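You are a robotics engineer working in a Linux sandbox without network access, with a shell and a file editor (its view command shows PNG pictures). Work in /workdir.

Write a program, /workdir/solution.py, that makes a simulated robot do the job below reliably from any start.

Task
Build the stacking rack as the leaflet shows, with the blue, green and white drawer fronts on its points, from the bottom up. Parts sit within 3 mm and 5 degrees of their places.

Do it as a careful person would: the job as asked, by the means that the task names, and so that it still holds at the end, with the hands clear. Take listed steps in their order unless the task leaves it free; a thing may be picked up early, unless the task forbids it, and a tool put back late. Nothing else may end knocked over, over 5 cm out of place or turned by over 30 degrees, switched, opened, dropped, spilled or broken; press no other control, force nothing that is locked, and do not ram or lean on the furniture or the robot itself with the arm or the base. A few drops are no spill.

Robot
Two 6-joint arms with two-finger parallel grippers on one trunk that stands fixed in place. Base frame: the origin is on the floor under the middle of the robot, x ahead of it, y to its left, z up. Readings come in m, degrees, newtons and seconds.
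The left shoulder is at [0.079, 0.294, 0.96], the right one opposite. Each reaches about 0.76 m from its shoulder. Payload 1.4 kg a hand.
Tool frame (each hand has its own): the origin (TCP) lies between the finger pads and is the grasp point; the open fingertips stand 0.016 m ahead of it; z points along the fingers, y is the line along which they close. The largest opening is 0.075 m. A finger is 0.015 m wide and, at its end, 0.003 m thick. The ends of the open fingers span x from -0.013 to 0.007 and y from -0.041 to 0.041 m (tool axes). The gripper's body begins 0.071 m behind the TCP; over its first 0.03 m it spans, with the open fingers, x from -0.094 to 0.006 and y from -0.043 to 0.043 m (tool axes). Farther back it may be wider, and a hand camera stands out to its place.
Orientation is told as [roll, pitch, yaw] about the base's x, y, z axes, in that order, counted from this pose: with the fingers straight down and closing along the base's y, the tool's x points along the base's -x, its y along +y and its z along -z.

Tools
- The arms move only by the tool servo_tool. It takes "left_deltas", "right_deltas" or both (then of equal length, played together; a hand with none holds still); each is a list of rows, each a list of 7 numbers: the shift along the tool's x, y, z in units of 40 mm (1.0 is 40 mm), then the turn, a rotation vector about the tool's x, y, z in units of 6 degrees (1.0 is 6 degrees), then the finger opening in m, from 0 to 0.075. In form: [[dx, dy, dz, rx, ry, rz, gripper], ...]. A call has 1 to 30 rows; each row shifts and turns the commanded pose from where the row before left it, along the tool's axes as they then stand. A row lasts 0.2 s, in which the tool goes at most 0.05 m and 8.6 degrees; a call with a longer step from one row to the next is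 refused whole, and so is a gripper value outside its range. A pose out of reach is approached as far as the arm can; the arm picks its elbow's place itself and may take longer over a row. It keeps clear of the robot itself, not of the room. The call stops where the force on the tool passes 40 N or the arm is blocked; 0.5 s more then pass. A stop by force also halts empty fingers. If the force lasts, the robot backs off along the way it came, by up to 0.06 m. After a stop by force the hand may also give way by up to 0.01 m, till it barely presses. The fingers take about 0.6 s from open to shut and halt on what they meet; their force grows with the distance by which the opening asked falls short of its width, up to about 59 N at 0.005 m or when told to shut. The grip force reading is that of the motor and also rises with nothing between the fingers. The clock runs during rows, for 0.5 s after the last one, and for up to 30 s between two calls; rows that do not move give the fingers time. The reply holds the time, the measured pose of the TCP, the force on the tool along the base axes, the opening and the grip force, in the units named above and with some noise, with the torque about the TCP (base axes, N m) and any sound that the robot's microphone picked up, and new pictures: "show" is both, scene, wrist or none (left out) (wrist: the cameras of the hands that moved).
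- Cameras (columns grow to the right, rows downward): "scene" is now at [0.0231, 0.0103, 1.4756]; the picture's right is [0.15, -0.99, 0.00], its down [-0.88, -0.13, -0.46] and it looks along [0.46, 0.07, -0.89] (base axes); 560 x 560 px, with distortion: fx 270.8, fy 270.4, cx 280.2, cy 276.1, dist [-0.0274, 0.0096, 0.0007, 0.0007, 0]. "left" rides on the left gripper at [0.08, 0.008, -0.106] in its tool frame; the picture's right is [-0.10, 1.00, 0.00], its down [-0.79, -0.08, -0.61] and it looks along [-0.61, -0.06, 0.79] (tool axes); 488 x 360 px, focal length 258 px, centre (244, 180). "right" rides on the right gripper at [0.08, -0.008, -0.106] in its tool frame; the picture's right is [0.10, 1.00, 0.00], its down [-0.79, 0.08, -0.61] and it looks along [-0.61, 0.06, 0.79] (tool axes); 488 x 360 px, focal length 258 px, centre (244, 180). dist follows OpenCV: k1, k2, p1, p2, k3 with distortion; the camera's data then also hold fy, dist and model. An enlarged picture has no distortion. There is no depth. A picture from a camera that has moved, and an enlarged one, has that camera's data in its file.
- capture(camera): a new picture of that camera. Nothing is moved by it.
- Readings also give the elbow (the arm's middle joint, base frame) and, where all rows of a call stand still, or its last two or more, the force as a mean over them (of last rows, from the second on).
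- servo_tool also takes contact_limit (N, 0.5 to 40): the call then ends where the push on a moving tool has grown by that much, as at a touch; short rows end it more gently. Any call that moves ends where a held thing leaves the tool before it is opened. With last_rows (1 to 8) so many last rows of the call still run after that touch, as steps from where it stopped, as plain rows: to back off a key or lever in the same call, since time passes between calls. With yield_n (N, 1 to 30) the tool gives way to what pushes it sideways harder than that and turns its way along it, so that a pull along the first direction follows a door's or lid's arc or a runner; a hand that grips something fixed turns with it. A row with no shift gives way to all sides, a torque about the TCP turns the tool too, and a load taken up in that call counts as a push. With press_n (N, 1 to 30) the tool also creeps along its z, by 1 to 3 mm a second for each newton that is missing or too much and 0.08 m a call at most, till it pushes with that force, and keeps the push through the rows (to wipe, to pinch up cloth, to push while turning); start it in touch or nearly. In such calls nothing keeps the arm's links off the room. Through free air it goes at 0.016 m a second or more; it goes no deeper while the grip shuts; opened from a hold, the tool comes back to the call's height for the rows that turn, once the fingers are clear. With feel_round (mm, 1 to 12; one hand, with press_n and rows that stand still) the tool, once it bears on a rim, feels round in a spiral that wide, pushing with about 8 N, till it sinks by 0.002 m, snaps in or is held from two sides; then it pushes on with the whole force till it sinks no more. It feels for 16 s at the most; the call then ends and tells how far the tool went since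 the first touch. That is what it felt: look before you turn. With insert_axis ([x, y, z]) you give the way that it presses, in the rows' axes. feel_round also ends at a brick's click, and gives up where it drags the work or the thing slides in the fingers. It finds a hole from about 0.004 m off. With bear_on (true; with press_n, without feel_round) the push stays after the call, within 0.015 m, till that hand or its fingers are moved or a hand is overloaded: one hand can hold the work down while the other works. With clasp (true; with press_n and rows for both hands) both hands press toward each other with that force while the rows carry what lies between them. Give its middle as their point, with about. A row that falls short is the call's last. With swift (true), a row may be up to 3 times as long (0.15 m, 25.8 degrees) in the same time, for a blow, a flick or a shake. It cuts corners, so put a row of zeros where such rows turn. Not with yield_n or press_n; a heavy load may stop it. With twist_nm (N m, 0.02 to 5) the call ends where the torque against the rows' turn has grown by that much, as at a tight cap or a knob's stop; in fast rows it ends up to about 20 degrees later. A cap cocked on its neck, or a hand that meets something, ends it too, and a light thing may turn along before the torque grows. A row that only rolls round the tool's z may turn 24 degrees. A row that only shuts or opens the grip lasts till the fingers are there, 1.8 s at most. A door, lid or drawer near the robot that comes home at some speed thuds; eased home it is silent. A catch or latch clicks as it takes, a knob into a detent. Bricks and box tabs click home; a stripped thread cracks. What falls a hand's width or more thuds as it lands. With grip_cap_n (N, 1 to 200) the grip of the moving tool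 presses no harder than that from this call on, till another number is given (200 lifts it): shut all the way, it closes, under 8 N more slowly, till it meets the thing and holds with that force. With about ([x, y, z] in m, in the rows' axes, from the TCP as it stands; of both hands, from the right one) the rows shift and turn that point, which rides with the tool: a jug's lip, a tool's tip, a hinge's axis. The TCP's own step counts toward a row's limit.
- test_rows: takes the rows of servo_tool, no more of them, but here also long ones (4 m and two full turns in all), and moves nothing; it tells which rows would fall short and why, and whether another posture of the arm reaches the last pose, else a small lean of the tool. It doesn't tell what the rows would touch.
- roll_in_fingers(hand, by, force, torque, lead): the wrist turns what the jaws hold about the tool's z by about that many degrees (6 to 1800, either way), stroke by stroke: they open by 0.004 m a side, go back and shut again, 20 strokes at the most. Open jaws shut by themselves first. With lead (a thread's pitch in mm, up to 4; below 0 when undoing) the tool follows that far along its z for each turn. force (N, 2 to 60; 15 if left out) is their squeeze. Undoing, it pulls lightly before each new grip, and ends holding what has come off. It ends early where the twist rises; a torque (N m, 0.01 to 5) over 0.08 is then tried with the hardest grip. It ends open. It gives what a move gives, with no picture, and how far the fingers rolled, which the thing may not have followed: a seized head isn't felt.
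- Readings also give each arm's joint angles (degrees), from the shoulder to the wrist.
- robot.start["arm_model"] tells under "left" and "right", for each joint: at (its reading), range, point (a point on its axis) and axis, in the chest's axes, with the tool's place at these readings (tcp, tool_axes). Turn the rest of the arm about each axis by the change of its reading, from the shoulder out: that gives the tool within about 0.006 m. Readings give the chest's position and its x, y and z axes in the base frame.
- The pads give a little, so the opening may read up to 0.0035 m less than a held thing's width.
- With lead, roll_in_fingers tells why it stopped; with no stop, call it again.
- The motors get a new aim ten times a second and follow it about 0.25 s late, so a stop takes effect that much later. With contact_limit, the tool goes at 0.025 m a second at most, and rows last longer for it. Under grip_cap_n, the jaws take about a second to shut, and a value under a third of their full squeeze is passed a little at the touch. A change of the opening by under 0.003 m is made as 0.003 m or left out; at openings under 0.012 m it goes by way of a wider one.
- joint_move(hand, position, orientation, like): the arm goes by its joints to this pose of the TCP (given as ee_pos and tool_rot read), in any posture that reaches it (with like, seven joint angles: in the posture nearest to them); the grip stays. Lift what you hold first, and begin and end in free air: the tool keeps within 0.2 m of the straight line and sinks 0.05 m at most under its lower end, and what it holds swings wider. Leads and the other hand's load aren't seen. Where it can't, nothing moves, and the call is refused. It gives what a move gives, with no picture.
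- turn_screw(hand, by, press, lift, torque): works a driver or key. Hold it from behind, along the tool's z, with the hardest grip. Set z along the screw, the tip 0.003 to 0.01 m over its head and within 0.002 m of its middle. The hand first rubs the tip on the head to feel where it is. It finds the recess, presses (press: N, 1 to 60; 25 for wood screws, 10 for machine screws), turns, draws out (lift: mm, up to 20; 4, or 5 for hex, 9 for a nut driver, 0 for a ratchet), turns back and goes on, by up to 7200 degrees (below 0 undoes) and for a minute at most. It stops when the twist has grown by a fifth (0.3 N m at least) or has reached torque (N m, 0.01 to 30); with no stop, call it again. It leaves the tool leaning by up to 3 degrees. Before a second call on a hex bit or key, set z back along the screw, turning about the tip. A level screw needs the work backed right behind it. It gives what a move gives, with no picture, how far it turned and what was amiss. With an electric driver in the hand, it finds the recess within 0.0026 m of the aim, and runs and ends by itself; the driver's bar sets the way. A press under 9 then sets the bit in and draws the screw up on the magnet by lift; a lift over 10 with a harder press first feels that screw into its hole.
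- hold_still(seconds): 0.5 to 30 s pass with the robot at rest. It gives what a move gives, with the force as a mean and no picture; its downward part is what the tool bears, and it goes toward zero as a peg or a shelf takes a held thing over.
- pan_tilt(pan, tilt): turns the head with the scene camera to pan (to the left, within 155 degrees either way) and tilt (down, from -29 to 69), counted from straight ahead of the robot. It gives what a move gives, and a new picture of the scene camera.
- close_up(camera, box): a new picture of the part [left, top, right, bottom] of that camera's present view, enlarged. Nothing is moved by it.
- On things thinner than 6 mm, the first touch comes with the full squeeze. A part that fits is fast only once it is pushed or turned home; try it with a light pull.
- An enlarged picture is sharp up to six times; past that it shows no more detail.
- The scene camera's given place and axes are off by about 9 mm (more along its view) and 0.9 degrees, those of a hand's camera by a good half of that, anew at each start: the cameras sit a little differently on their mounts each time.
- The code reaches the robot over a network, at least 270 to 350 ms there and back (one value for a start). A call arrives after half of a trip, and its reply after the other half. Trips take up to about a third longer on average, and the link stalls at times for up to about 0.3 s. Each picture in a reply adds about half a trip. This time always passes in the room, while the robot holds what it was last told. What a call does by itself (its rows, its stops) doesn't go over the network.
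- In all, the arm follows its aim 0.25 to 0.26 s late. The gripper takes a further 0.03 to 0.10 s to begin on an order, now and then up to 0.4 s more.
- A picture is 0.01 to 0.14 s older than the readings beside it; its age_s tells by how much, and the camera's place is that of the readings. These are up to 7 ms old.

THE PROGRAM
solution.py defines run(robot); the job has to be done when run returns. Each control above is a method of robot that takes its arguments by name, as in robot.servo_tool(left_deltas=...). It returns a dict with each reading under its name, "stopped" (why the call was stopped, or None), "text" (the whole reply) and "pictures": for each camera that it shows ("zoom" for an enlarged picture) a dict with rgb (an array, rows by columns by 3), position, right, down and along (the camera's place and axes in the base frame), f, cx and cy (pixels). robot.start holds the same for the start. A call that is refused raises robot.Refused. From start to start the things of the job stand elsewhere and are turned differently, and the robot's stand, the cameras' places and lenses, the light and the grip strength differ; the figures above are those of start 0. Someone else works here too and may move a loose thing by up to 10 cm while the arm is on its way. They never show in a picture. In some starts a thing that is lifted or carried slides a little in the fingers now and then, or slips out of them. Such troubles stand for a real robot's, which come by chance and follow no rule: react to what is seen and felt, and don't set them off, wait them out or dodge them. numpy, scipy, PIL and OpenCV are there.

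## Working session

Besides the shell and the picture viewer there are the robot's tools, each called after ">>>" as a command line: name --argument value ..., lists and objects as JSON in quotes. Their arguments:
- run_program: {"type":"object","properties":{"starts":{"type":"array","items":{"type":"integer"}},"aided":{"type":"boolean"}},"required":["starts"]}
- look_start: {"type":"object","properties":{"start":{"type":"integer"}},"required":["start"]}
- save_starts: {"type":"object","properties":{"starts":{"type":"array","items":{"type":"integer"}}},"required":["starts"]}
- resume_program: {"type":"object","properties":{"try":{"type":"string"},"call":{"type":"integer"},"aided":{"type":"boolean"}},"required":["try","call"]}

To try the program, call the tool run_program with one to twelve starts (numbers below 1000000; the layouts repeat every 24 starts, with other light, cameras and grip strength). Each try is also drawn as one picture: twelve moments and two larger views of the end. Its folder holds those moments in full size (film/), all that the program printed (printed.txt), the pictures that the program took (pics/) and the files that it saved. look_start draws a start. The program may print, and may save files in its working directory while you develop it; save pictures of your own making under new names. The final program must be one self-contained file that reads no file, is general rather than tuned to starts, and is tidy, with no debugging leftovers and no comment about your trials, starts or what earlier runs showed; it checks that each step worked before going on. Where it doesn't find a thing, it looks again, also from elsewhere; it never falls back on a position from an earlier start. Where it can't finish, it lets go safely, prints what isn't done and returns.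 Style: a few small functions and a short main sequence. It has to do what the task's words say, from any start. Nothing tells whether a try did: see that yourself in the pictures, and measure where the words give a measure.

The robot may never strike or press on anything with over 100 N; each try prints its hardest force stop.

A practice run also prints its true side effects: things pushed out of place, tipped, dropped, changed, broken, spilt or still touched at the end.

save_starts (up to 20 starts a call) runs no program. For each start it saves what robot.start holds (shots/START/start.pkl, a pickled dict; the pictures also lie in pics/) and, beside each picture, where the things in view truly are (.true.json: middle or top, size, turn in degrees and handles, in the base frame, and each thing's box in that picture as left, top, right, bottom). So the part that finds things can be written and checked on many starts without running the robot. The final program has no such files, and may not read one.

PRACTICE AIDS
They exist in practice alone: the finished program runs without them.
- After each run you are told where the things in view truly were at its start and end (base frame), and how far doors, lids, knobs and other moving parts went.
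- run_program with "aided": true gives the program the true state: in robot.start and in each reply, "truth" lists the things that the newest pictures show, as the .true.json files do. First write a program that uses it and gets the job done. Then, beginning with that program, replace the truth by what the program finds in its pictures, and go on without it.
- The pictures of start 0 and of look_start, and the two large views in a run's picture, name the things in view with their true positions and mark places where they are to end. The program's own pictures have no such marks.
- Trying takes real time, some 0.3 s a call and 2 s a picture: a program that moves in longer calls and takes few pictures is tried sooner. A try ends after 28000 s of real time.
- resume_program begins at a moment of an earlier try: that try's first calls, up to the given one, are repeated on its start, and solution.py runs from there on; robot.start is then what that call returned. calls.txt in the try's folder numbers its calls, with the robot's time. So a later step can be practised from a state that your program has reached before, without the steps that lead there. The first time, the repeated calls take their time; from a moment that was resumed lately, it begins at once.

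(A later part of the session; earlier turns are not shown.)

View /workdir/v/a.png

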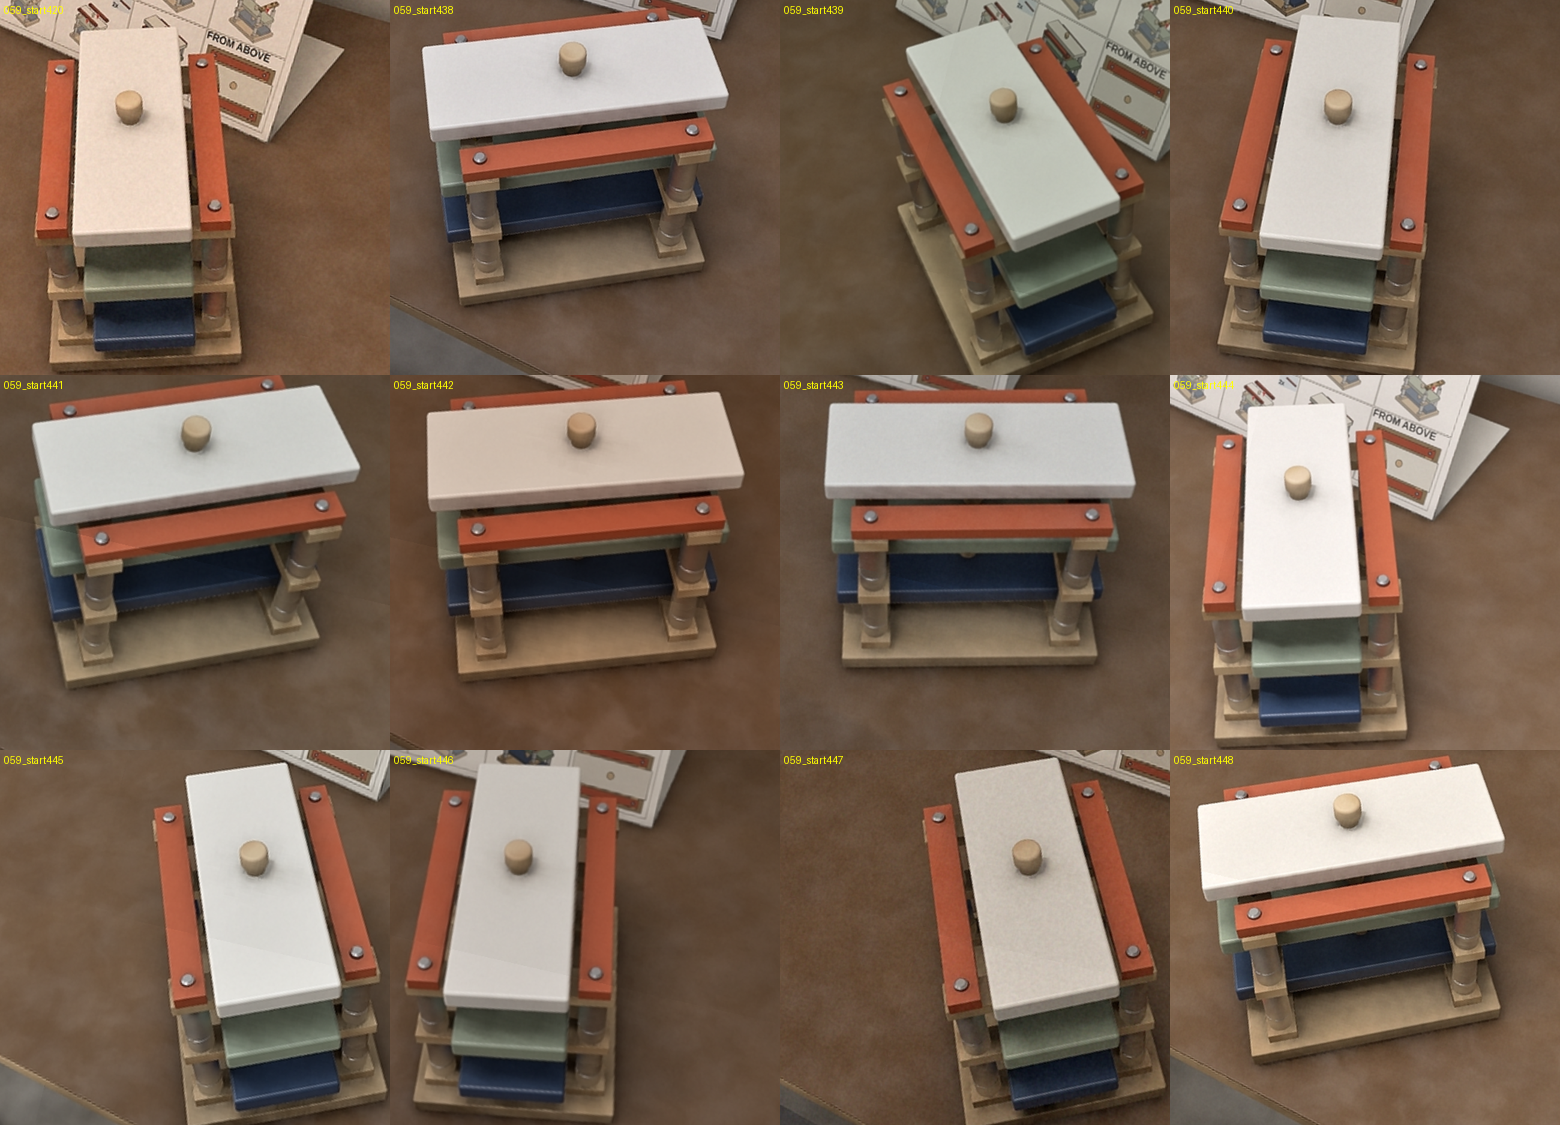

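>>> run_program --starts '[449,456,457,458,459,460,461,462,463,464,465,466]' --aided true

```text
start 449: the program ran to its end; ended at 1286 s after 520 calls; force stops 0; side effects: none; picture: runs/060_start449/film.png
truly, at the start (base frame, m): rack base middle [0.556, 0.17, 0.764], turned 172.0 degrees; pointed rail middle [0.298, -0.217, 0.751], turned 166.0 degrees; pointed rail middle [0.367, -0.101, 0.751], turned 4.0 degrees; blue slab front middle [0.464, 0.514, 0.761], turned -90.0 degrees; rack post middle [0.369, -0.218, 0.785], turned -83.0 degrees; rack post middle [0.514, -0.202, 0.785], turned -53.0 degrees; rack post middle [0.43, -0.236, 0.785], turned -55.0 degrees; rack post middle [0.517, -0.256, 0.785], turned -87.0 degrees; pointed rail middle [0.463, -0.046, 0.751], turned -19.0 degrees; pointed rail middle [0.407, -0.381, 0.751], turned -96.0 degrees; green slab front middle [0.599, 0.475, 0.761], turned -96.0 degrees; rack post middle [0.371, -0.269, 0.785], turned -56.0 degrees; rack post middle [0.42, -0.288, 0.785], turned -91.0 degrees; rack post middle [0.573, -0.22, 0.785], turned -93.0 degrees; rack post middle [0.538, -0.295, 0.785], turned -80.0 degrees; pointed rail middle [0.591, -0.11, 0.751], turned 3.0 degrees
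truly, at the end (base frame, m): rack base middle [0.467, 0.21, 0.764], turned 137.0 degrees; pointed rail middle [0.529, 0.152, 0.845], turned -43.0 degrees; pointed rail middle [0.53, 0.152, 0.771], turned 137.0 degrees; blue slab front middle [0.467, 0.209, 0.803], turned -42.0 degrees; rack post middle [0.486, 0.106, 0.817], turned 11.0 degrees; rack post middle [0.486, 0.106, 0.891], turned 7.0 degrees; pointed rail middle [0.404, 0.268, 0.771], turned 137.0 degrees; pointed rail middle [0.404, 0.268, 0.845], turned -43.0 degrees; green slab front middle [0.467, 0.21, 0.877], turned -43.0 degrees; rack post middle [0.572, 0.199, 0.891], turned 68.0 degrees; rack post middle [0.447, 0.315, 0.891], turned 33.0 degrees; rack post middle [0.361, 0.221, 0.817], turned -33.0 degrees; rack post middle [0.361, 0.221, 0.891], turned -2.0 degrees; pointed rail middle [0.53, 0.152, 0.919], turned -43.0 degrees; pointed rail middle [0.404, 0.268, 0.919], turned -43.0 degrees; white slab front middle [0.466, 0.211, 0.951], turned -43.0 degrees
[47] the base is not where it was expected.
[520] The rack is built.

start 456: the program ran to its end; ended at 1335 s after 554 calls; force stops 0; side effects: none; picture: runs/060_start456/film.png
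truly, at the start (base frame, m): rack base middle [0.588, 0.299, 0.764], turned -93.0 degrees; pointed rail middle [0.446, 0.032, 0.751], turned 77.0 degrees; pointed rail middle [0.564, -0.056, 0.751], turned -94.0 degrees; blue slab front middle [0.524, 0.576, 0.761], turned -86.0 degrees; rack post middle [0.37, -0.079, 0.785], turned -122.0 degrees; rack post middle [0.426, -0.055, 0.785], turned -61.0 degrees; rack post middle [0.517, -0.158, 0.785], turned -93.0 degrees; rack post middle [0.627, -0.151, 0.785], turned -101.0 degrees; pointed rail middle [0.486, 0.101, 0.751], turned -90.0 degrees; pointed rail middle [0.446, -0.306, 0.751], turned 77.0 degrees; green slab front middle [0.655, 0.57, 0.761], turned -85.0 degrees; rack post middle [0.404, -0.132, 0.785], turned -107.0 degrees; rack post middle [0.465, -0.166, 0.785], turned -115.0 degrees; rack post middle [0.507, -0.206, 0.785], turned -89.0 degrees; rack post middle [0.653, -0.212, 0.785], turned -54.0 degrees; pointed rail middle [0.765, 0.176, 0.751], turned 44.0 degrees
truly, at the end (base frame, m): rack base middle [0.495, 0.273, 0.764], turned -139.0 degrees; pointed rail middle [0.56, 0.329, 0.771], turned 41.0 degrees; pointed rail middle [0.56, 0.329, 0.845], turned -139.0 degrees; blue slab front middle [0.496, 0.273, 0.803], turned -139.0 degrees; rack post middle [0.518, 0.377, 0.817], turned 84.0 degrees; rack post middle [0.473, 0.169, 0.891], turned -59.0 degrees; pointed rail middle [0.431, 0.217, 0.771], turned -139.0 degrees; pointed rail middle [0.56, 0.329, 0.919], turned 41.0 degrees; green slab front middle [0.495, 0.273, 0.877], turned -138.0 degrees; rack post middle [0.473, 0.169, 0.817], turned -110.0 degrees; rack post middle [0.389, 0.266, 0.817], turned 3.0 degrees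; rack post middle [0.518, 0.377, 0.891], turned 44.0 degrees; rack post middle [0.389, 0.266, 0.891], turned -41.0 degrees; pointed rail middle [0.431, 0.217, 0.919], turned 41.0 degrees; pointed rail middle [0.431, 0.217, 0.845], turned 41.0 degrees; white slab front middle [0.495, 0.272, 0.951], turned -139.0 degrees
[358] the post cannot be lined up.
[554] The rack is built.

start 457: the program ran to its end; ended at 1251 s after 497 calls; force stops 0; side effects: none; picture: runs/060_start457/film.png
truly, at the start (base frame, m): rack base middle [0.511, 0.203, 0.764], turned -97.0 degrees; pointed rail middle [0.293, -0.057, 0.751], turned 139.0 degrees; pointed rail middle [0.404, -0.068, 0.751], turned -3.0 degrees; blue slab front middle [0.429, 0.494, 0.761], turned -91.0 degrees; rack post middle [0.303, -0.165, 0.785], turned -85.0 degrees; rack post middle [0.386, -0.187, 0.785], turned -84.0 degrees; rack post middle [0.559, -0.199, 0.785], turned -91.0 degrees; rack post middle [0.475, -0.213, 0.785], turned -57.0 degrees; pointed rail middle [0.522, -0.346, 0.751], turned 36.0 degrees; pointed rail middle [0.473, -0.036, 0.751], turned -2.0 degrees; green slab front middle [0.579, 0.534, 0.761], turned -91.0 degrees; rack post middle [0.259, -0.22, 0.785], turned -106.0 degrees; rack post middle [0.314, -0.286, 0.785], turned -72.0 degrees; rack post middle [0.373, -0.289, 0.785], turned -110.0 degrees; rack post middle [0.4, -0.242, 0.785], turned -75.0 degrees; pointed rail middle [0.531, -0.071, 0.751], turned 175.0 degrees
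truly, at the end (base frame, m): rack base middle [0.412, 0.22, 0.764], turned -52.0 degrees; pointed rail middle [0.464, 0.153, 0.771], turned -52.0 degrees; pointed rail middle [0.36, 0.287, 0.771], turned 128.0 degrees; blue slab front middle [0.412, 0.219, 0.803], turned -52.0 degrees; rack post middle [0.309, 0.247, 0.817], turned -115.0 degrees; rack post middle [0.414, 0.113, 0.891], turned -66.0 degrees; rack post middle [0.414, 0.113, 0.817], turned -4.0 degrees; pointed rail middle [0.464, 0.153, 0.919], turned 128.0 degrees; pointed rail middle [0.464, 0.153, 0.845], turned 128.0 degrees; green slab front middle [0.412, 0.219, 0.877], turned -52.0 degrees; rack post middle [0.309, 0.247, 0.891], turned -121.0 degrees; rack post middle [0.514, 0.192, 0.891], turned 26.0 degrees; pointed rail middle [0.359, 0.287, 0.845], turned -52.0 degrees; pointed rail middle [0.359, 0.287, 0.919], turned -52.0 degrees; white slab front middle [0.412, 0.219, 0.951], turned -52.0 degrees; tie bar middle [0.361, 0.181, 0.926], turned -52.0 degrees
[465] the tie does not sit right.
[497] The rack is built.

start 458: the program ran to its end; ended at 1438 s after 581 calls; force stops 0; side effects: none; picture: runs/060_start458/film.png
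truly, at the start (base frame, m): rack base middle [0.51, 0.265, 0.764], turned -91.0 degrees; pointed rail middle [0.337, -0.011, 0.751], turned -1.0 degrees; pointed rail middle [0.441, 0.049, 0.751], turned 13.0 degrees; blue slab front middle [0.472, 0.554, 0.761], turned -89.0 degrees; rack post middle [0.451, -0.067, 0.785], turned -107.0 degrees; rack post middle [0.376, -0.139, 0.785], turned -107.0 degrees; rack post middle [0.46, -0.132, 0.785], turned -86.0 degrees; rack post middle [0.602, -0.062, 0.785], turned -119.0 degrees; pointed rail middle [0.702, 0.044, 0.751], turned -6.0 degrees; pointed rail middle [0.503, 0.033, 0.751], turned 2.0 degrees; green slab front middle [0.623, 0.575, 0.761], turned -86.0 degrees; rack post middle [0.297, -0.127, 0.785], turned -103.0 degrees; rack post middle [0.426, -0.243, 0.785], turned -69.0 degrees; rack post middle [0.626, -0.135, 0.785], turned -101.0 degrees; rack post middle [0.536, -0.208, 0.785], turned -67.0 degrees; pointed rail middle [0.613, 0.054, 0.751], turned -1.0 degrees
truly, at the end (base frame, m): rack base middle [0.41, 0.243, 0.764], turned -45.0 degrees; pointed rail middle [0.469, 0.182, 0.771], turned 134.0 degrees; pointed rail middle [0.47, 0.182, 0.845], turned 135.0 degrees; blue slab front middle [0.411, 0.243, 0.803], turned -45.0 degrees; rack post middle [0.424, 0.137, 0.817], turned 177.0 degrees; rack post middle [0.305, 0.258, 0.817], turned -131.0 degrees; rack post middle [0.515, 0.227, 0.891], turned -47.0 degrees; pointed rail middle [0.351, 0.304, 0.919], turned 135.0 degrees; pointed rail middle [0.351, 0.304, 0.771], turned 135.0 degrees; green slab front middle [0.41, 0.242, 0.877], turned -45.0 degrees; rack post middle [0.305, 0.259, 0.891], turned -41.0 degrees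; rack post middle [0.424, 0.137, 0.891], turned -29.0 degrees; pointed rail middle [0.47, 0.182, 0.919], turned 135.0 degrees; pointed rail middle [0.351, 0.303, 0.845], turned 135.0 degrees; white slab front middle [0.411, 0.243, 0.951], turned -46.0 degrees; tie bar middle [0.456, 0.288, 0.926], turned -46.0 degrees
[126] the left arm fell short: stopped in row 8 (left hand): the held thing 
[356] the right arm fell short: stopped in row 4 (right hand): the held thin
[581] The rack is built.

start 459: the program ran to its end; ended at 1325 s after 603 calls; force stops 0; side effects: none; picture: runs/060_start459/film.png
truly, at the start (base frame, m): rack base middle [0.495, 0.3, 0.764], turned -90.0 degrees; pointed rail middle [0.356, 0.051, 0.751], turned 19.0 degrees; pointed rail middle [0.286, -0.004, 0.751], turned 1.0 degrees; blue slab front middle [0.479, 0.636, 0.761], turned -87.0 degrees; rack post middle [0.344, -0.107, 0.785], turned -118.0 degrees; rack post middle [0.446, -0.108, 0.785], turned -99.0 degrees; rack post middle [0.509, -0.094, 0.785], turned -107.0 degrees; rack post middle [0.558, -0.102, 0.785], turned -77.0 degrees; pointed rail middle [0.457, 0.013, 0.751], turned 156.0 degrees; pointed rail middle [0.75, 0.241, 0.751], turned -112.0 degrees; green slab front middle [0.62, 0.657, 0.761], turned -101.0 degrees; rack post middle [0.35, -0.172, 0.785], turned -80.0 degrees; rack post middle [0.491, -0.198, 0.785], turned -86.0 degrees; rack post middle [0.618, -0.15, 0.785], turned -67.0 degrees; rack post middle [0.569, -0.163, 0.785], turned -77.0 degrees; pointed rail middle [0.549, 0.037, 0.751], turned 169.0 degrees
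truly, at the end (base frame, m): rack base middle [0.417, 0.321, 0.764], turned -125.0 degrees; pointed rail middle [0.467, 0.391, 0.771], turned 55.0 degrees; pointed rail middle [0.369, 0.251, 0.771], turned 55.0 degrees; blue slab front middle [0.416, 0.322, 0.803], turned -125.0 degrees; rack post middle [0.421, 0.215, 0.817], turned -86.0 degrees; rack post middle [0.316, 0.288, 0.817], turned -99.0 degrees; rack post middle [0.519, 0.354, 0.891], turned -66.0 degrees; pointed rail middle [0.467, 0.39, 0.845], turned -125.0 degrees; pointed rail middle [0.369, 0.252, 0.919], turned -125.0 degrees; green slab front middle [0.417, 0.321, 0.877], turned -125.0 degrees; rack post middle [0.414, 0.427, 0.817], turned 95.0 degrees; rack post middle [0.414, 0.427, 0.891], turned 63.0 degrees; rack post middle [0.317, 0.288, 0.891], turned 8.0 degrees; rack post middle [0.421, 0.215, 0.891], turned -37.0 degrees; pointed rail middle [0.369, 0.251, 0.845], turned -125.0 degrees; pointed rail middle [0.466, 0.391, 0.919], turned -125.0 degrees
[462] a tie is out of reach.
[602] Giving up: the work makes no headway.
[603] Not fitted: tie.

start 460: the program ran to its end; ended at 1430 s after 567 calls; force stops 0; side effects: none; picture: runs/060_start460/film.png
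truly, at the start (base frame, m): rack base middle [0.57, 0.265, 0.764], turned 2.0 degrees; pointed rail middle [0.325, 0.021, 0.751], turned 6.0 degrees; pointed rail middle [0.396, 0.04, 0.751], turned 1.0 degrees; blue slab front middle [0.472, 0.659, 0.761], turned -87.0 degrees; rack post middle [0.339, -0.092, 0.785], turned -86.0 degrees; rack post middle [0.407, -0.104, 0.785], turned -94.0 degrees; rack post middle [0.544, 0.013, 0.785], turned -88.0 degrees; rack post middle [0.59, 0.026, 0.785], turned -115.0 degrees; pointed rail middle [0.452, -0.004, 0.751], turned -2.0 degrees; pointed rail middle [0.5, 0.018, 0.751], turned -2.0 degrees; green slab front middle [0.615, 0.64, 0.761], turned -74.0 degrees; rack post middle [0.363, -0.19, 0.785], turned -90.0 degrees; rack post middle [0.41, -0.195, 0.785], turned -115.0 degrees; rack post middle [0.537, -0.095, 0.785], turned -100.0 degrees; rack post middle [0.496, -0.166, 0.785], turned -94.0 degrees; pointed rail middle [0.739, 0.092, 0.751], turned -130.0 degrees
truly, at the end (base frame, m): rack base middle [0.494, 0.306, 0.764], turned -32.0 degrees; pointed rail middle [0.566, 0.262, 0.771], turned 148.0 degrees; pointed rail middle [0.422, 0.351, 0.771], turned 148.0 degrees; blue slab front middle [0.494, 0.305, 0.803], turned -32.0 degrees; rack post middle [0.533, 0.207, 0.817], turned -158.0 degrees; pointed rail middle [0.566, 0.262, 0.845], turned 148.0 degrees; pointed rail middle [0.421, 0.351, 0.845], turned 148.0 degrees; green slab front middle [0.493, 0.307, 0.877], turned -32.0 degrees; rack post middle [0.387, 0.296, 0.817], turned -153.0 degrees; rack post middle [0.532, 0.207, 0.891], turned 158.0 degrees; rack post middle [0.387, 0.296, 0.891], turned -135.0 degrees; pointed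 rail middle [0.566, 0.262, 0.919], turned -32.0 degrees; pointed rail middle [0.421, 0.351, 0.919], turned -32.0 degrees; white slab front middle [0.492, 0.307, 0.951], turned -32.0 degrees; tie bar middle [0.46, 0.252, 0.926], turned 149.0 degrees; tie bar middle [0.527, 0.361, 0.926], turned -32.0 degrees
[301] the left arm fell short: stopped in row 8 (left hand): the held thing 
[320] the right arm fell short: stopped in row 8 (right hand): the held thin
[553] the tie does not sit right.
[567] The rack is built.

start 461: the program ran to its end; ended at 1618 s after 724 calls; force stops 0; side effects: none; picture: runs/060_start461/film.png
truly, at the start (base frame, m): rack base middle [0.502, 0.299, 0.764], turned -92.0 degrees; pointed rail middle [0.316, 0.012, 0.751], turned 18.0 degrees; pointed rail middle [0.398, 0.024, 0.751], turned -4.0 degrees; blue slab front middle [0.493, 0.664, 0.761], turned -102.0 degrees; rack post middle [0.349, -0.108, 0.785], turned -88.0 degrees; rack post middle [0.481, -0.046, 0.785], turned -100.0 degrees; rack post middle [0.43, -0.092, 0.785], turned -75.0 degrees; rack post middle [0.549, -0.1, 0.785], turned -105.0 degrees; pointed rail middle [0.549, 0.082, 0.751], turned 29.0 degrees; pointed rail middle [0.352, -0.157, 0.751], turned 84.0 degrees; green slab front middle [0.642, 0.654, 0.761], turned -85.0 degrees; rack post middle [0.411, -0.208, 0.785], turned -87.0 degrees; rack post middle [0.487, -0.208, 0.785], turned -86.0 degrees; rack post middle [0.494, -0.118, 0.785], turned -58.0 degrees; rack post middle [0.573, -0.148, 0.785], turned -115.0 degrees; pointed rail middle [0.761, 0.082, 0.751], turned -65.0 degrees
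truly, at the end (base frame, m): rack base middle [0.496, 0.405, 0.764], turned -135.0 degrees; pointed rail middle [0.556, 0.465, 0.845], turned 45.0 degrees; pointed rail middle [0.556, 0.465, 0.771], turned 45.0 degrees; blue slab front middle [0.496, 0.406, 0.803], turned -135.0 degrees; rack post middle [0.482, 0.3, 0.817], turned -105.0 degrees; rack post middle [0.511, 0.51, 0.817], turned 68.0 degrees; rack post middle [0.511, 0.51, 0.891], turned 30.0 degrees; pointed rail middle [0.436, 0.344, 0.771], turned 45.0 degrees; pointed rail middle [0.436, 0.345, 0.845], turned 45.0 degrees; green slab front middle [0.496, 0.405, 0.877], turned -134.0 degrees; rack post middle [0.602, 0.42, 0.891], turned -61.0 degrees; rack post middle [0.482, 0.3, 0.891], turned -84.0 degrees; rack post middle [0.391, 0.39, 0.817], turned 89.0 degrees; rack post middle [0.391, 0.39, 0.891], turned 19.0 degrees; pointed rail middle [0.437, 0.345, 0.919], turned -135.0 degrees; pointed rail middle [0.556, 0.465, 0.919], turned -135.0 degrees
[103] the rail is not where it was expected.
[147] a green front is out of reach.
[724] The rack is built.

start 462: the program ran to its end; ended at 1280 s after 523 calls; force stops 0; side effects: none; picture: runs/060_start462/film.png
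truly, at the start (base frame, m): rack base middle [0.547, 0.224, 0.764], turned -89.0 degrees; pointed rail middle [0.362, 0.011, 0.751], turned -9.0 degrees; pointed rail middle [0.397, -0.354, 0.751], turned 127.0 degrees; blue slab front middle [0.513, 0.502, 0.761], turned -90.0 degrees; rack post middle [0.366, -0.168, 0.785], turned -110.0 degrees; rack post middle [0.551, -0.073, 0.785], turned -117.0 degrees; rack post middle [0.629, -0.059, 0.785], turned -122.0 degrees; rack post middle [0.717, -0.099, 0.785], turned -56.0 degrees; pointed rail middle [0.456, -0.027, 0.751], turned 27.0 degrees; pointed rail middle [0.673, 0.19, 0.751], turned -174.0 degrees; green slab front middle [0.635, 0.485, 0.761], turned -82.0 degrees; rack post middle [0.341, -0.256, 0.785], turned -92.0 degrees; rack post middle [0.483, -0.254, 0.785], turned -104.0 degrees; rack post middle [0.536, -0.207, 0.785], turned -102.0 degrees; rack post middle [0.742, -0.221, 0.785], turned -80.0 degrees; pointed rail middle [0.639, 0.008, 0.751], turned -77.0 degrees
truly, at the end (base frame, m): rack base middle [0.471, 0.206, 0.764], turned -54.0 degrees; pointed rail middle [0.522, 0.137, 0.771], turned 126.0 degrees; pointed rail middle [0.521, 0.137, 0.845], turned 127.0 degrees; blue slab front middle [0.472, 0.205, 0.803], turned -54.0 degrees; rack post middle [0.573, 0.175, 0.891], turned -54.0 degrees; rack post middle [0.369, 0.236, 0.891], turned 31.0 degrees; pointed rail middle [0.421, 0.274, 0.771], turned 126.0 degrees; pointed rail middle [0.421, 0.274, 0.919], turned -54.0 degrees; green slab front middle [0.471, 0.206, 0.877], turned -54.0 degrees; rack post middle [0.369, 0.236, 0.817], turned -129.0 degrees; rack post middle [0.47, 0.1, 0.891], turned -114.0 degrees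; rack post middle [0.47, 0.099, 0.817], turned -78.0 degrees; rack post middle [0.472, 0.312, 0.891], turned 19.0 degrees; pointed rail middle [0.421, 0.274, 0.845], turned -53.0 degrees; pointed rail middle [0.521, 0.137, 0.919], turned -54.0 degrees; white slab front middle [0.471, 0.206, 0.951], turned -54.0 degrees
[490] the left arm fell short: stopped in row 7 (left hand): the held thing 
[523] The rack is built.

start 463: the program ran to its end; ended at 1248 s after 522 calls; force stops 0; side effects: none; picture: runs/060_start463/film.png
truly, at the start (base frame, m): rack base middle [0.498, 0.26, 0.764], turned 88.0 degrees; pointed rail middle [0.313, 0.093, 0.751], turned -5.0 degrees; pointed rail middle [0.375, 0.05, 0.751], turned 2.0 degrees; blue slab front middle [0.472, 0.613, 0.761], turned -91.0 degrees; rack post middle [0.325, -0.106, 0.785], turned -80.0 degrees; rack post middle [0.371, -0.072, 0.785], turned -82.0 degrees; rack post middle [0.482, -0.1, 0.785], turned -104.0 degrees; rack post middle [0.524, -0.096, 0.785], turned -80.0 degrees; pointed rail middle [0.442, 0.04, 0.751], turned 0.0 degrees; pointed rail middle [0.477, -0.228, 0.751], turned 97.0 degrees; green slab front middle [0.591, 0.658, 0.761], turned -89.0 degrees; rack post middle [0.38, -0.15, 0.785], turned -98.0 degrees; rack post middle [0.316, -0.174, 0.785], turned -101.0 degrees; rack post middle [0.592, -0.072, 0.785], turned -103.0 degrees; rack post middle [0.502, -0.161, 0.785], turned -106.0 degrees; pointed rail middle [0.554, 0.059, 0.751], turned -116.0 degrees
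truly, at the end (base frame, m): rack base middle [0.466, 0.324, 0.764], turned 54.0 degrees; pointed rail middle [0.516, 0.393, 0.771], turned 54.0 degrees; pointed rail middle [0.416, 0.256, 0.771], turned 54.0 degrees; blue slab front middle [0.465, 0.324, 0.803], turned -126.0 degrees; rack post middle [0.465, 0.431, 0.817], turned 67.0 degrees; rack post middle [0.568, 0.355, 0.891], turned -121.0 degrees; rack post middle [0.464, 0.43, 0.891], turned 63.0 degrees; pointed rail middle [0.517, 0.393, 0.845], turned 54.0 degrees; pointed rail middle [0.516, 0.393, 0.919], turned 54.0 degrees; green slab front middle [0.466, 0.325, 0.877], turned -127.0 degrees; rack post middle [0.364, 0.294, 0.817], turned -85.0 degrees; rack post middle [0.467, 0.218, 0.817], turned -77.0 degrees; rack post middle [0.364, 0.293, 0.891], turned 0.0 degrees; rack post middle [0.467, 0.218, 0.891], turned -92.0 degrees; pointed rail middle [0.416, 0.256, 0.845], turned -126.0 degrees; pointed rail middle [0.416, 0.255, 0.919], turned 54.0 degrees
[522] The rack is built.

start 464: the program ran to its end; ended at 1521 s after 622 calls; force stops 0; side effects: none; picture: runs/060_start464/film.png
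truly, at the start (base frame, m): rack base middle [0.738, 0.089, 0.764], turned -3.0 degrees; pointed rail middle [0.402, -0.417, 0.751], turned 78.0 degrees; pointed rail middle [0.387, -0.118, 0.751], turned 0.0 degrees; blue slab front middle [0.472, 0.465, 0.761], turned -90.0 degrees; rack post middle [0.333, -0.243, 0.785], turned -114.0 degrees; rack post middle [0.337, -0.162, 0.785], turned -97.0 degrees; rack post middle [0.439, -0.24, 0.785], turned -88.0 degrees; rack post middle [0.498, -0.203, 0.785], turned -71.0 degrees; pointed rail middle [0.487, -0.082, 0.751], turned 7.0 degrees; pointed rail middle [0.523, 0.143, 0.751], turned 173.0 degrees; green slab front middle [0.598, 0.482, 0.761], turned 100.0 degrees; rack post middle [0.373, -0.321, 0.785], turned -86.0 degrees; rack post middle [0.296, -0.289, 0.785], turned -90.0 degrees; rack post middle [0.539, -0.195, 0.785], turned -85.0 degrees; rack post middle [0.544, -0.351, 0.785], turned -76.0 degrees; pointed rail middle [0.785, -0.159, 0.751], turned 49.0 degrees
truly, at the end (base frame, m): rack base middle [0.461, 0.193, 0.764], turned 14.0 degrees; pointed rail middle [0.543, 0.213, 0.919], turned 14.0 degrees; pointed rail middle [0.544, 0.213, 0.845], turned 14.0 degrees; blue slab front middle [0.461, 0.194, 0.803], turned -166.0 degrees; rack post middle [0.528, 0.275, 0.817], turned 37.0 degrees; rack post middle [0.528, 0.275, 0.891], turned 48.0 degrees; rack post middle [0.393, 0.111, 0.817], turned 20.0 degrees; pointed rail middle [0.378, 0.172, 0.771], turned 14.0 degrees; pointed rail middle [0.544, 0.213, 0.771], turned -166.0 degrees; green slab front middle [0.461, 0.194, 0.877], turned 14.0 degrees; rack post middle [0.363, 0.234, 0.891], turned 52.0 degrees; rack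 post middle [0.558, 0.151, 0.891], turned -74.0 degrees; rack post middle [0.393, 0.11, 0.891], turned -30.0 degrees; rack post middle [0.363, 0.235, 0.817], turned -14.0 degrees; pointed rail middle [0.378, 0.172, 0.919], turned -166.0 degrees; pointed rail middle [0.378, 0.173, 0.845], turned -166.0 degrees
[547] the left arm fell short: stopped in row 8 (left hand): the held thing 
[622] The rack is built.

start 465: the program ran to its end; ended at 1287 s after 524 calls; force stops 0; side effects: none; picture: runs/060_start465/film.png
truly, at the start (base frame, m): rack base middle [0.519, 0.113, 0.764], turned -81.0 degrees; pointed rail middle [0.3, -0.081, 0.751], turned 3.0 degrees; pointed rail middle [0.365, -0.046, 0.751], turned 8.0 degrees; blue slab front middle [0.465, 0.417, 0.761], turned -91.0 degrees; rack post middle [0.371, -0.256, 0.785], turned -119.0 degrees; rack post middle [0.415, -0.236, 0.785], turned -79.0 degrees; rack post middle [0.5, -0.143, 0.785], turned -86.0 degrees; rack post middle [0.63, -0.194, 0.785], turned -80.0 degrees; pointed rail middle [0.43, -0.117, 0.751], turned -4.0 degrees; pointed rail middle [0.759, 0.069, 0.751], turned 142.0 degrees; green slab front middle [0.614, 0.417, 0.761], turned -106.0 degrees; rack post middle [0.317, -0.244, 0.785], turned -127.0 degrees; rack post middle [0.469, -0.23, 0.785], turned -114.0 degrees; rack post middle [0.543, -0.226, 0.785], turned -74.0 degrees; rack post middle [0.513, -0.291, 0.785], turned -91.0 degrees; pointed rail middle [0.63, -0.096, 0.751], turned 89.0 degrees
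truly, at the end (base frame, m): rack base middle [0.471, 0.129, 0.764], turned -51.0 degrees; pointed rail middle [0.526, 0.063, 0.771], turned 129.0 degrees; pointed rail middle [0.418, 0.194, 0.771], turned 129.0 degrees; blue slab front middle [0.472, 0.128, 0.803], turned -51.0 degrees; rack post middle [0.575, 0.103, 0.891], turned -38.0 degrees; rack post middle [0.476, 0.023, 0.891], turned 4.0 degrees; rack post middle [0.368, 0.154, 0.891], turned -53.0 degrees; pointed rail middle [0.417, 0.194, 0.845], turned 129.0 degrees; pointed rail middle [0.418, 0.195, 0.919], turned 129.0 degrees; green slab front middle [0.472, 0.13, 0.877], turned -51.0 degrees; rack post middle [0.368, 0.154, 0.817], turned -57.0 degrees; rack post middle [0.476, 0.023, 0.817], turned -46.0 degrees; pointed rail middle [0.526, 0.063, 0.845], turned 129.0 degrees; pointed rail middle [0.525, 0.063, 0.919], turned 129.0 degrees; white slab front middle [0.471, 0.13, 0.951], turned -51.0 degrees; tie bar middle [0.521, 0.17, 0.926], turned 129.0 degrees
[524] The rack is built.

start 466: the program ran to its end; ended at 1559 s after 604 calls; force stops 0; side effects: none; picture: runs/060_start466/film.png
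truly, at the start (base frame, m): rack base middle [0.508, 0.174, 0.764], turned -85.0 degrees; pointed rail middle [0.307, -0.048, 0.751], turned 179.0 degrees; pointed rail middle [0.484, -0.426, 0.751], turned -102.0 degrees; blue slab front middle [0.477, 0.497, 0.761], turned -87.0 degrees; rack post middle [0.322, -0.236, 0.785], turned -106.0 degrees; rack post middle [0.393, -0.145, 0.785], turned -54.0 degrees; rack post middle [0.57, -0.193, 0.785], turned -92.0 degrees; rack post middle [0.491, -0.236, 0.785], turned -102.0 degrees; pointed rail middle [0.442, -0.11, 0.751], turned 0.0 degrees; pointed rail middle [0.777, -0.149, 0.751], turned -158.0 degrees; green slab front middle [0.595, 0.493, 0.761], turned -90.0 degrees; rack post middle [0.324, -0.294, 0.785], turned -84.0 degrees; rack post middle [0.517, -0.189, 0.785], turned -73.0 degrees; rack post middle [0.436, -0.268, 0.785], turned -88.0 degrees; rack post middle [0.628, -0.205, 0.785], turned -103.0 degrees; pointed rail middle [0.534, -0.057, 0.751], turned -150.0 degrees
truly, at the end (base frame, m): rack base middle [0.471, 0.213, 0.764], turned -50.0 degrees; pointed rail middle [0.526, 0.148, 0.771], turned -50.0 degrees; pointed rail middle [0.416, 0.278, 0.845], turned -49.0 degrees; blue slab front middle [0.471, 0.214, 0.803], turned 131.0 degrees; rack post middle [0.477, 0.107, 0.891], turned -64.0 degrees; rack post middle [0.477, 0.107, 0.817], turned -76.0 degrees; pointed rail middle [0.526, 0.148, 0.845], turned 130.0 degrees; pointed rail middle [0.526, 0.148, 0.919], turned -50.0 degrees; green slab front middle [0.471, 0.213, 0.877], turned -50.0 degrees; rack post middle [0.465, 0.32, 0.891], turned 46.0 degrees; rack post middle [0.367, 0.237, 0.817], turned -21.0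 degrees; rack post middle [0.575, 0.19, 0.891], turned 9.0 degrees; rack post middle [0.367, 0.237, 0.891], turned -63.0 degrees; pointed rail middle [0.416, 0.278, 0.771], turned -49.0 degrees; pointed rail middle [0.416, 0.279, 0.919], turned -50.0 degrees; white slab front middle [0.471, 0.214, 0.951], turned -50.0 degrees
[47] the base is not where it was expected.
[139] the left arm fell short: stopped in row 8 (left hand): the held thing 
[456] the right arm fell short: stopped in row 4 (right hand): the held thin
[604] The rack is built.
```

```bash
cd /workdir/dev; ./sm.sh '060*459' | sed 's/\[[0-9]*\][LR]:po[0-9]*s\? >\.* //g' | cut -c1-2500;  ./sm.sh '060*461' | sed 's/\[[0-9]*\][LR]:po[0-9]*s\? >\.* //g' | cut -c1-2500; python3 fin.py '060*'
```

```text
=== 060_start459
[30]L:ti5 >.. [45]L:ti4 >.. [59]DRAG [-0.08  0.02 -0.  ] -33  [59]L:ba0 S [92]L:ra11 >........ [109]L:ra9 >......... S [132]L:bl1 >.... S {bl1 [-0.  1.6] true [0.2 1.4]} S {bl1 [-0.2 1.8] true [0.2 1.4]} [224]L:ra8 >........ [240]L:ra7s >......... S {bl1 [-0.4 1.7] true [0.2 1.4]} [263]L:gr2 >..... S {gr2 [0.5 2.7] true [1. 1.9]} [287]L:gr2 >.... S {gr2 [0.4 0.6] true [-0.1 -0. ]} S {gr2 [-0. 1.] true [0.7 0.6]} [383]L:ra6s >......... [400]L:ra10 >........ S {gr2 [-0.5 1. ] true [-0.1 0. ]} [422]L:wh3 >..... S {wh3 [0. -0.7] } [446]L:ti4 >........ [462]!! a tie is out of reach. S [470]== seek done 18 <ti5 0.89/67 table [0.56 0.48 0.74] tilt 0> [476]!! a tie is out of reach. S [484]== seek done 18 <ti5 0.86/60 table [0.56 0.48 0.74] tilt 0> [490]!! a tie is out of reach. S [498]== seek done 18 <ti5 0.90/69 table [0.56 0.48 0.74] tilt 0> [504]!! a tie is out of reach. S [512]== seek done 18 <ti5 0.93/68 table [0.56 0.48 0.74] tilt 0> [518]!! a tie is out of reach. S [526]== seek done 18 <ti5 0.95/39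 table [0.56 0.48 0.74] tilt 0> [532]!! a tie is out of reach. S [540]== seek done 18 <ti5 0.97/41 table [0.56 0.48 0.74] tilt 0> [546]!! a tie is out of reach. S [554]== seek done 18 <ti5 0.88/65 table [0.56 0.48 0.74] tilt 0> [560]!! a tie is out of reach. S [568]== seek done 18 <ti5 0.91/72 table [0.56 0.48 0.74] tilt 0> [574]!! a tie is out of reach. S [582]== seek done 18 <ti5 0.90/69 table [0.56 0.48 0.74] tilt 0> [588]!! a tie is out of reach. S [596]== seek done 18 <ti5 0.88/66 table [0.56 0.48 0.74] tilt 0> [602]!! a tie is out of reach. [602]!! Giving up: work makes no headway. [603]!! Not fitted: tie. END calls 603 cpu 130
=== 060_start461
[30]L:ti4 >.. [44]DRAG [-0.01  0.1  -0.  ] -43  [44]L:ba0 S <po19 0.78/22 table [ 0.34 -0.1 0.74] tilt 0> [85]L:ra9 >........ [101]L:ra11 [103]!! rail is not where it was expected. S <ra11 0.90/61 table [0.41 0.03 0.74] tilt 0> [111]L:ra6 >.................. S [147]!! a green front is out of reach. S <gr2 0.90/57 table [0.64 0.68 0.74] tilt 0> [153]!! a green front is out of reach. S <gr2 0.89/56 table [0.64 0.68 0.74] tilt 0> [159]!! a green front is out of reach. S <gr2 0.90/57 table [0.64 0.68 0.74] tilt 0> [165]!! a green front is out of reach. S <gr2 0.90/57 table [0.64 0.68 0.74] tilt 0> [171]!! a green front is out of reach. S <gr2 0.91/58 table [0.64 0.68 0.74] tilt 0> [177]!! a green front is out of reach. S <gr2 0.91/59 table [0.64 0.68 0.74] tilt 0> [183]!! a green front is out of reach. S <gr2 0.91/59 table [0.64 0.68 0.74] tilt 0> [189]!! a green front is out of reach. S <gr2 0.91/59 table [0.64 0.68 0.74] tilt 0> [195]!! a green front is out of reach. S <gr2 0.91/59 table [0.64 0.68 0.74] tilt 0> [201]!! a green front is out of reach. S <gr2 0.92/60 table [0.63 0.68 0.74] tilt 0> [207]!! a green front is out of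 reach. S <gr2 0.92/60 table [0.63 0.68 0.74] tilt 0> [213]L:bl1 >...... S {bl1 [-0.1 0.4] true [0.1 1.4]} [238]!! a green front is out of reach. S <gr2 0.94/60 table [0.63 0.68 0.74] tilt 0> [244]!! a green front is out of reach. S <gr2 0.94/60 table [0.63 0.68 0.74] tilt 0> [250]!! a green front is out of reach. S <gr2 0.94/60 table [0.63 0.68 0.74] tilt 0> [256]!! a green front is out of reach. S <gr2 0.94/60 table [0.63 0.68 0.74] tilt 0> [262]!! a green front is out of reach. S <gr2 0.94/61 table [0.63 0.68 0.74] tilt 0> [268]!! a green front is out of reach. S <gr2 0.94/61 table [0.63 0.68 0.74] tilt 0> [274]!! a green front is out of reach. S <gr2 0.94/61 table [0.63 0.68 0.74] tilt 0> [280]L:gr2 >... S {bl1 [0.4 0.7] true [0.1 1.4]} [367]L:ra11 >................... [400]L:ra10 >......... S {bl1 [-0.5 0.5] true [0.1 1.4]} [425]L:gr2 >.... S {gr2 [-0.1 -1. ] true [0.2 0.1]} S {gr2 [-0.3 -0.8] true [0.2 0.2]} [521]L:ti4 [528]TOW RA8 [-0.03 -0.  ] [-0.1   0.01 -0.  ]  >... >... S [551]L:ra8s >................... [582]L:ti4 [590]TOW RA7 [-0.03 -0.  ] [-0.15  0.05 -0.  ]  >.. >... S [612]L:ra7 >......... S {gr2 [-0.7 -0.7] true [0.2 0.2]} [637]L:wh3 >.... S {wh3 [-1.6 -1.1] } [659]L:wh3 >..... S {wh3 [-0.1 -0.2] } [683]L:ti4 >.......... [702]L:ti5 >....... S {wh3 [0.1 -0.3] } [724]!! The rack is built. END calls 724 cpu 149
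```

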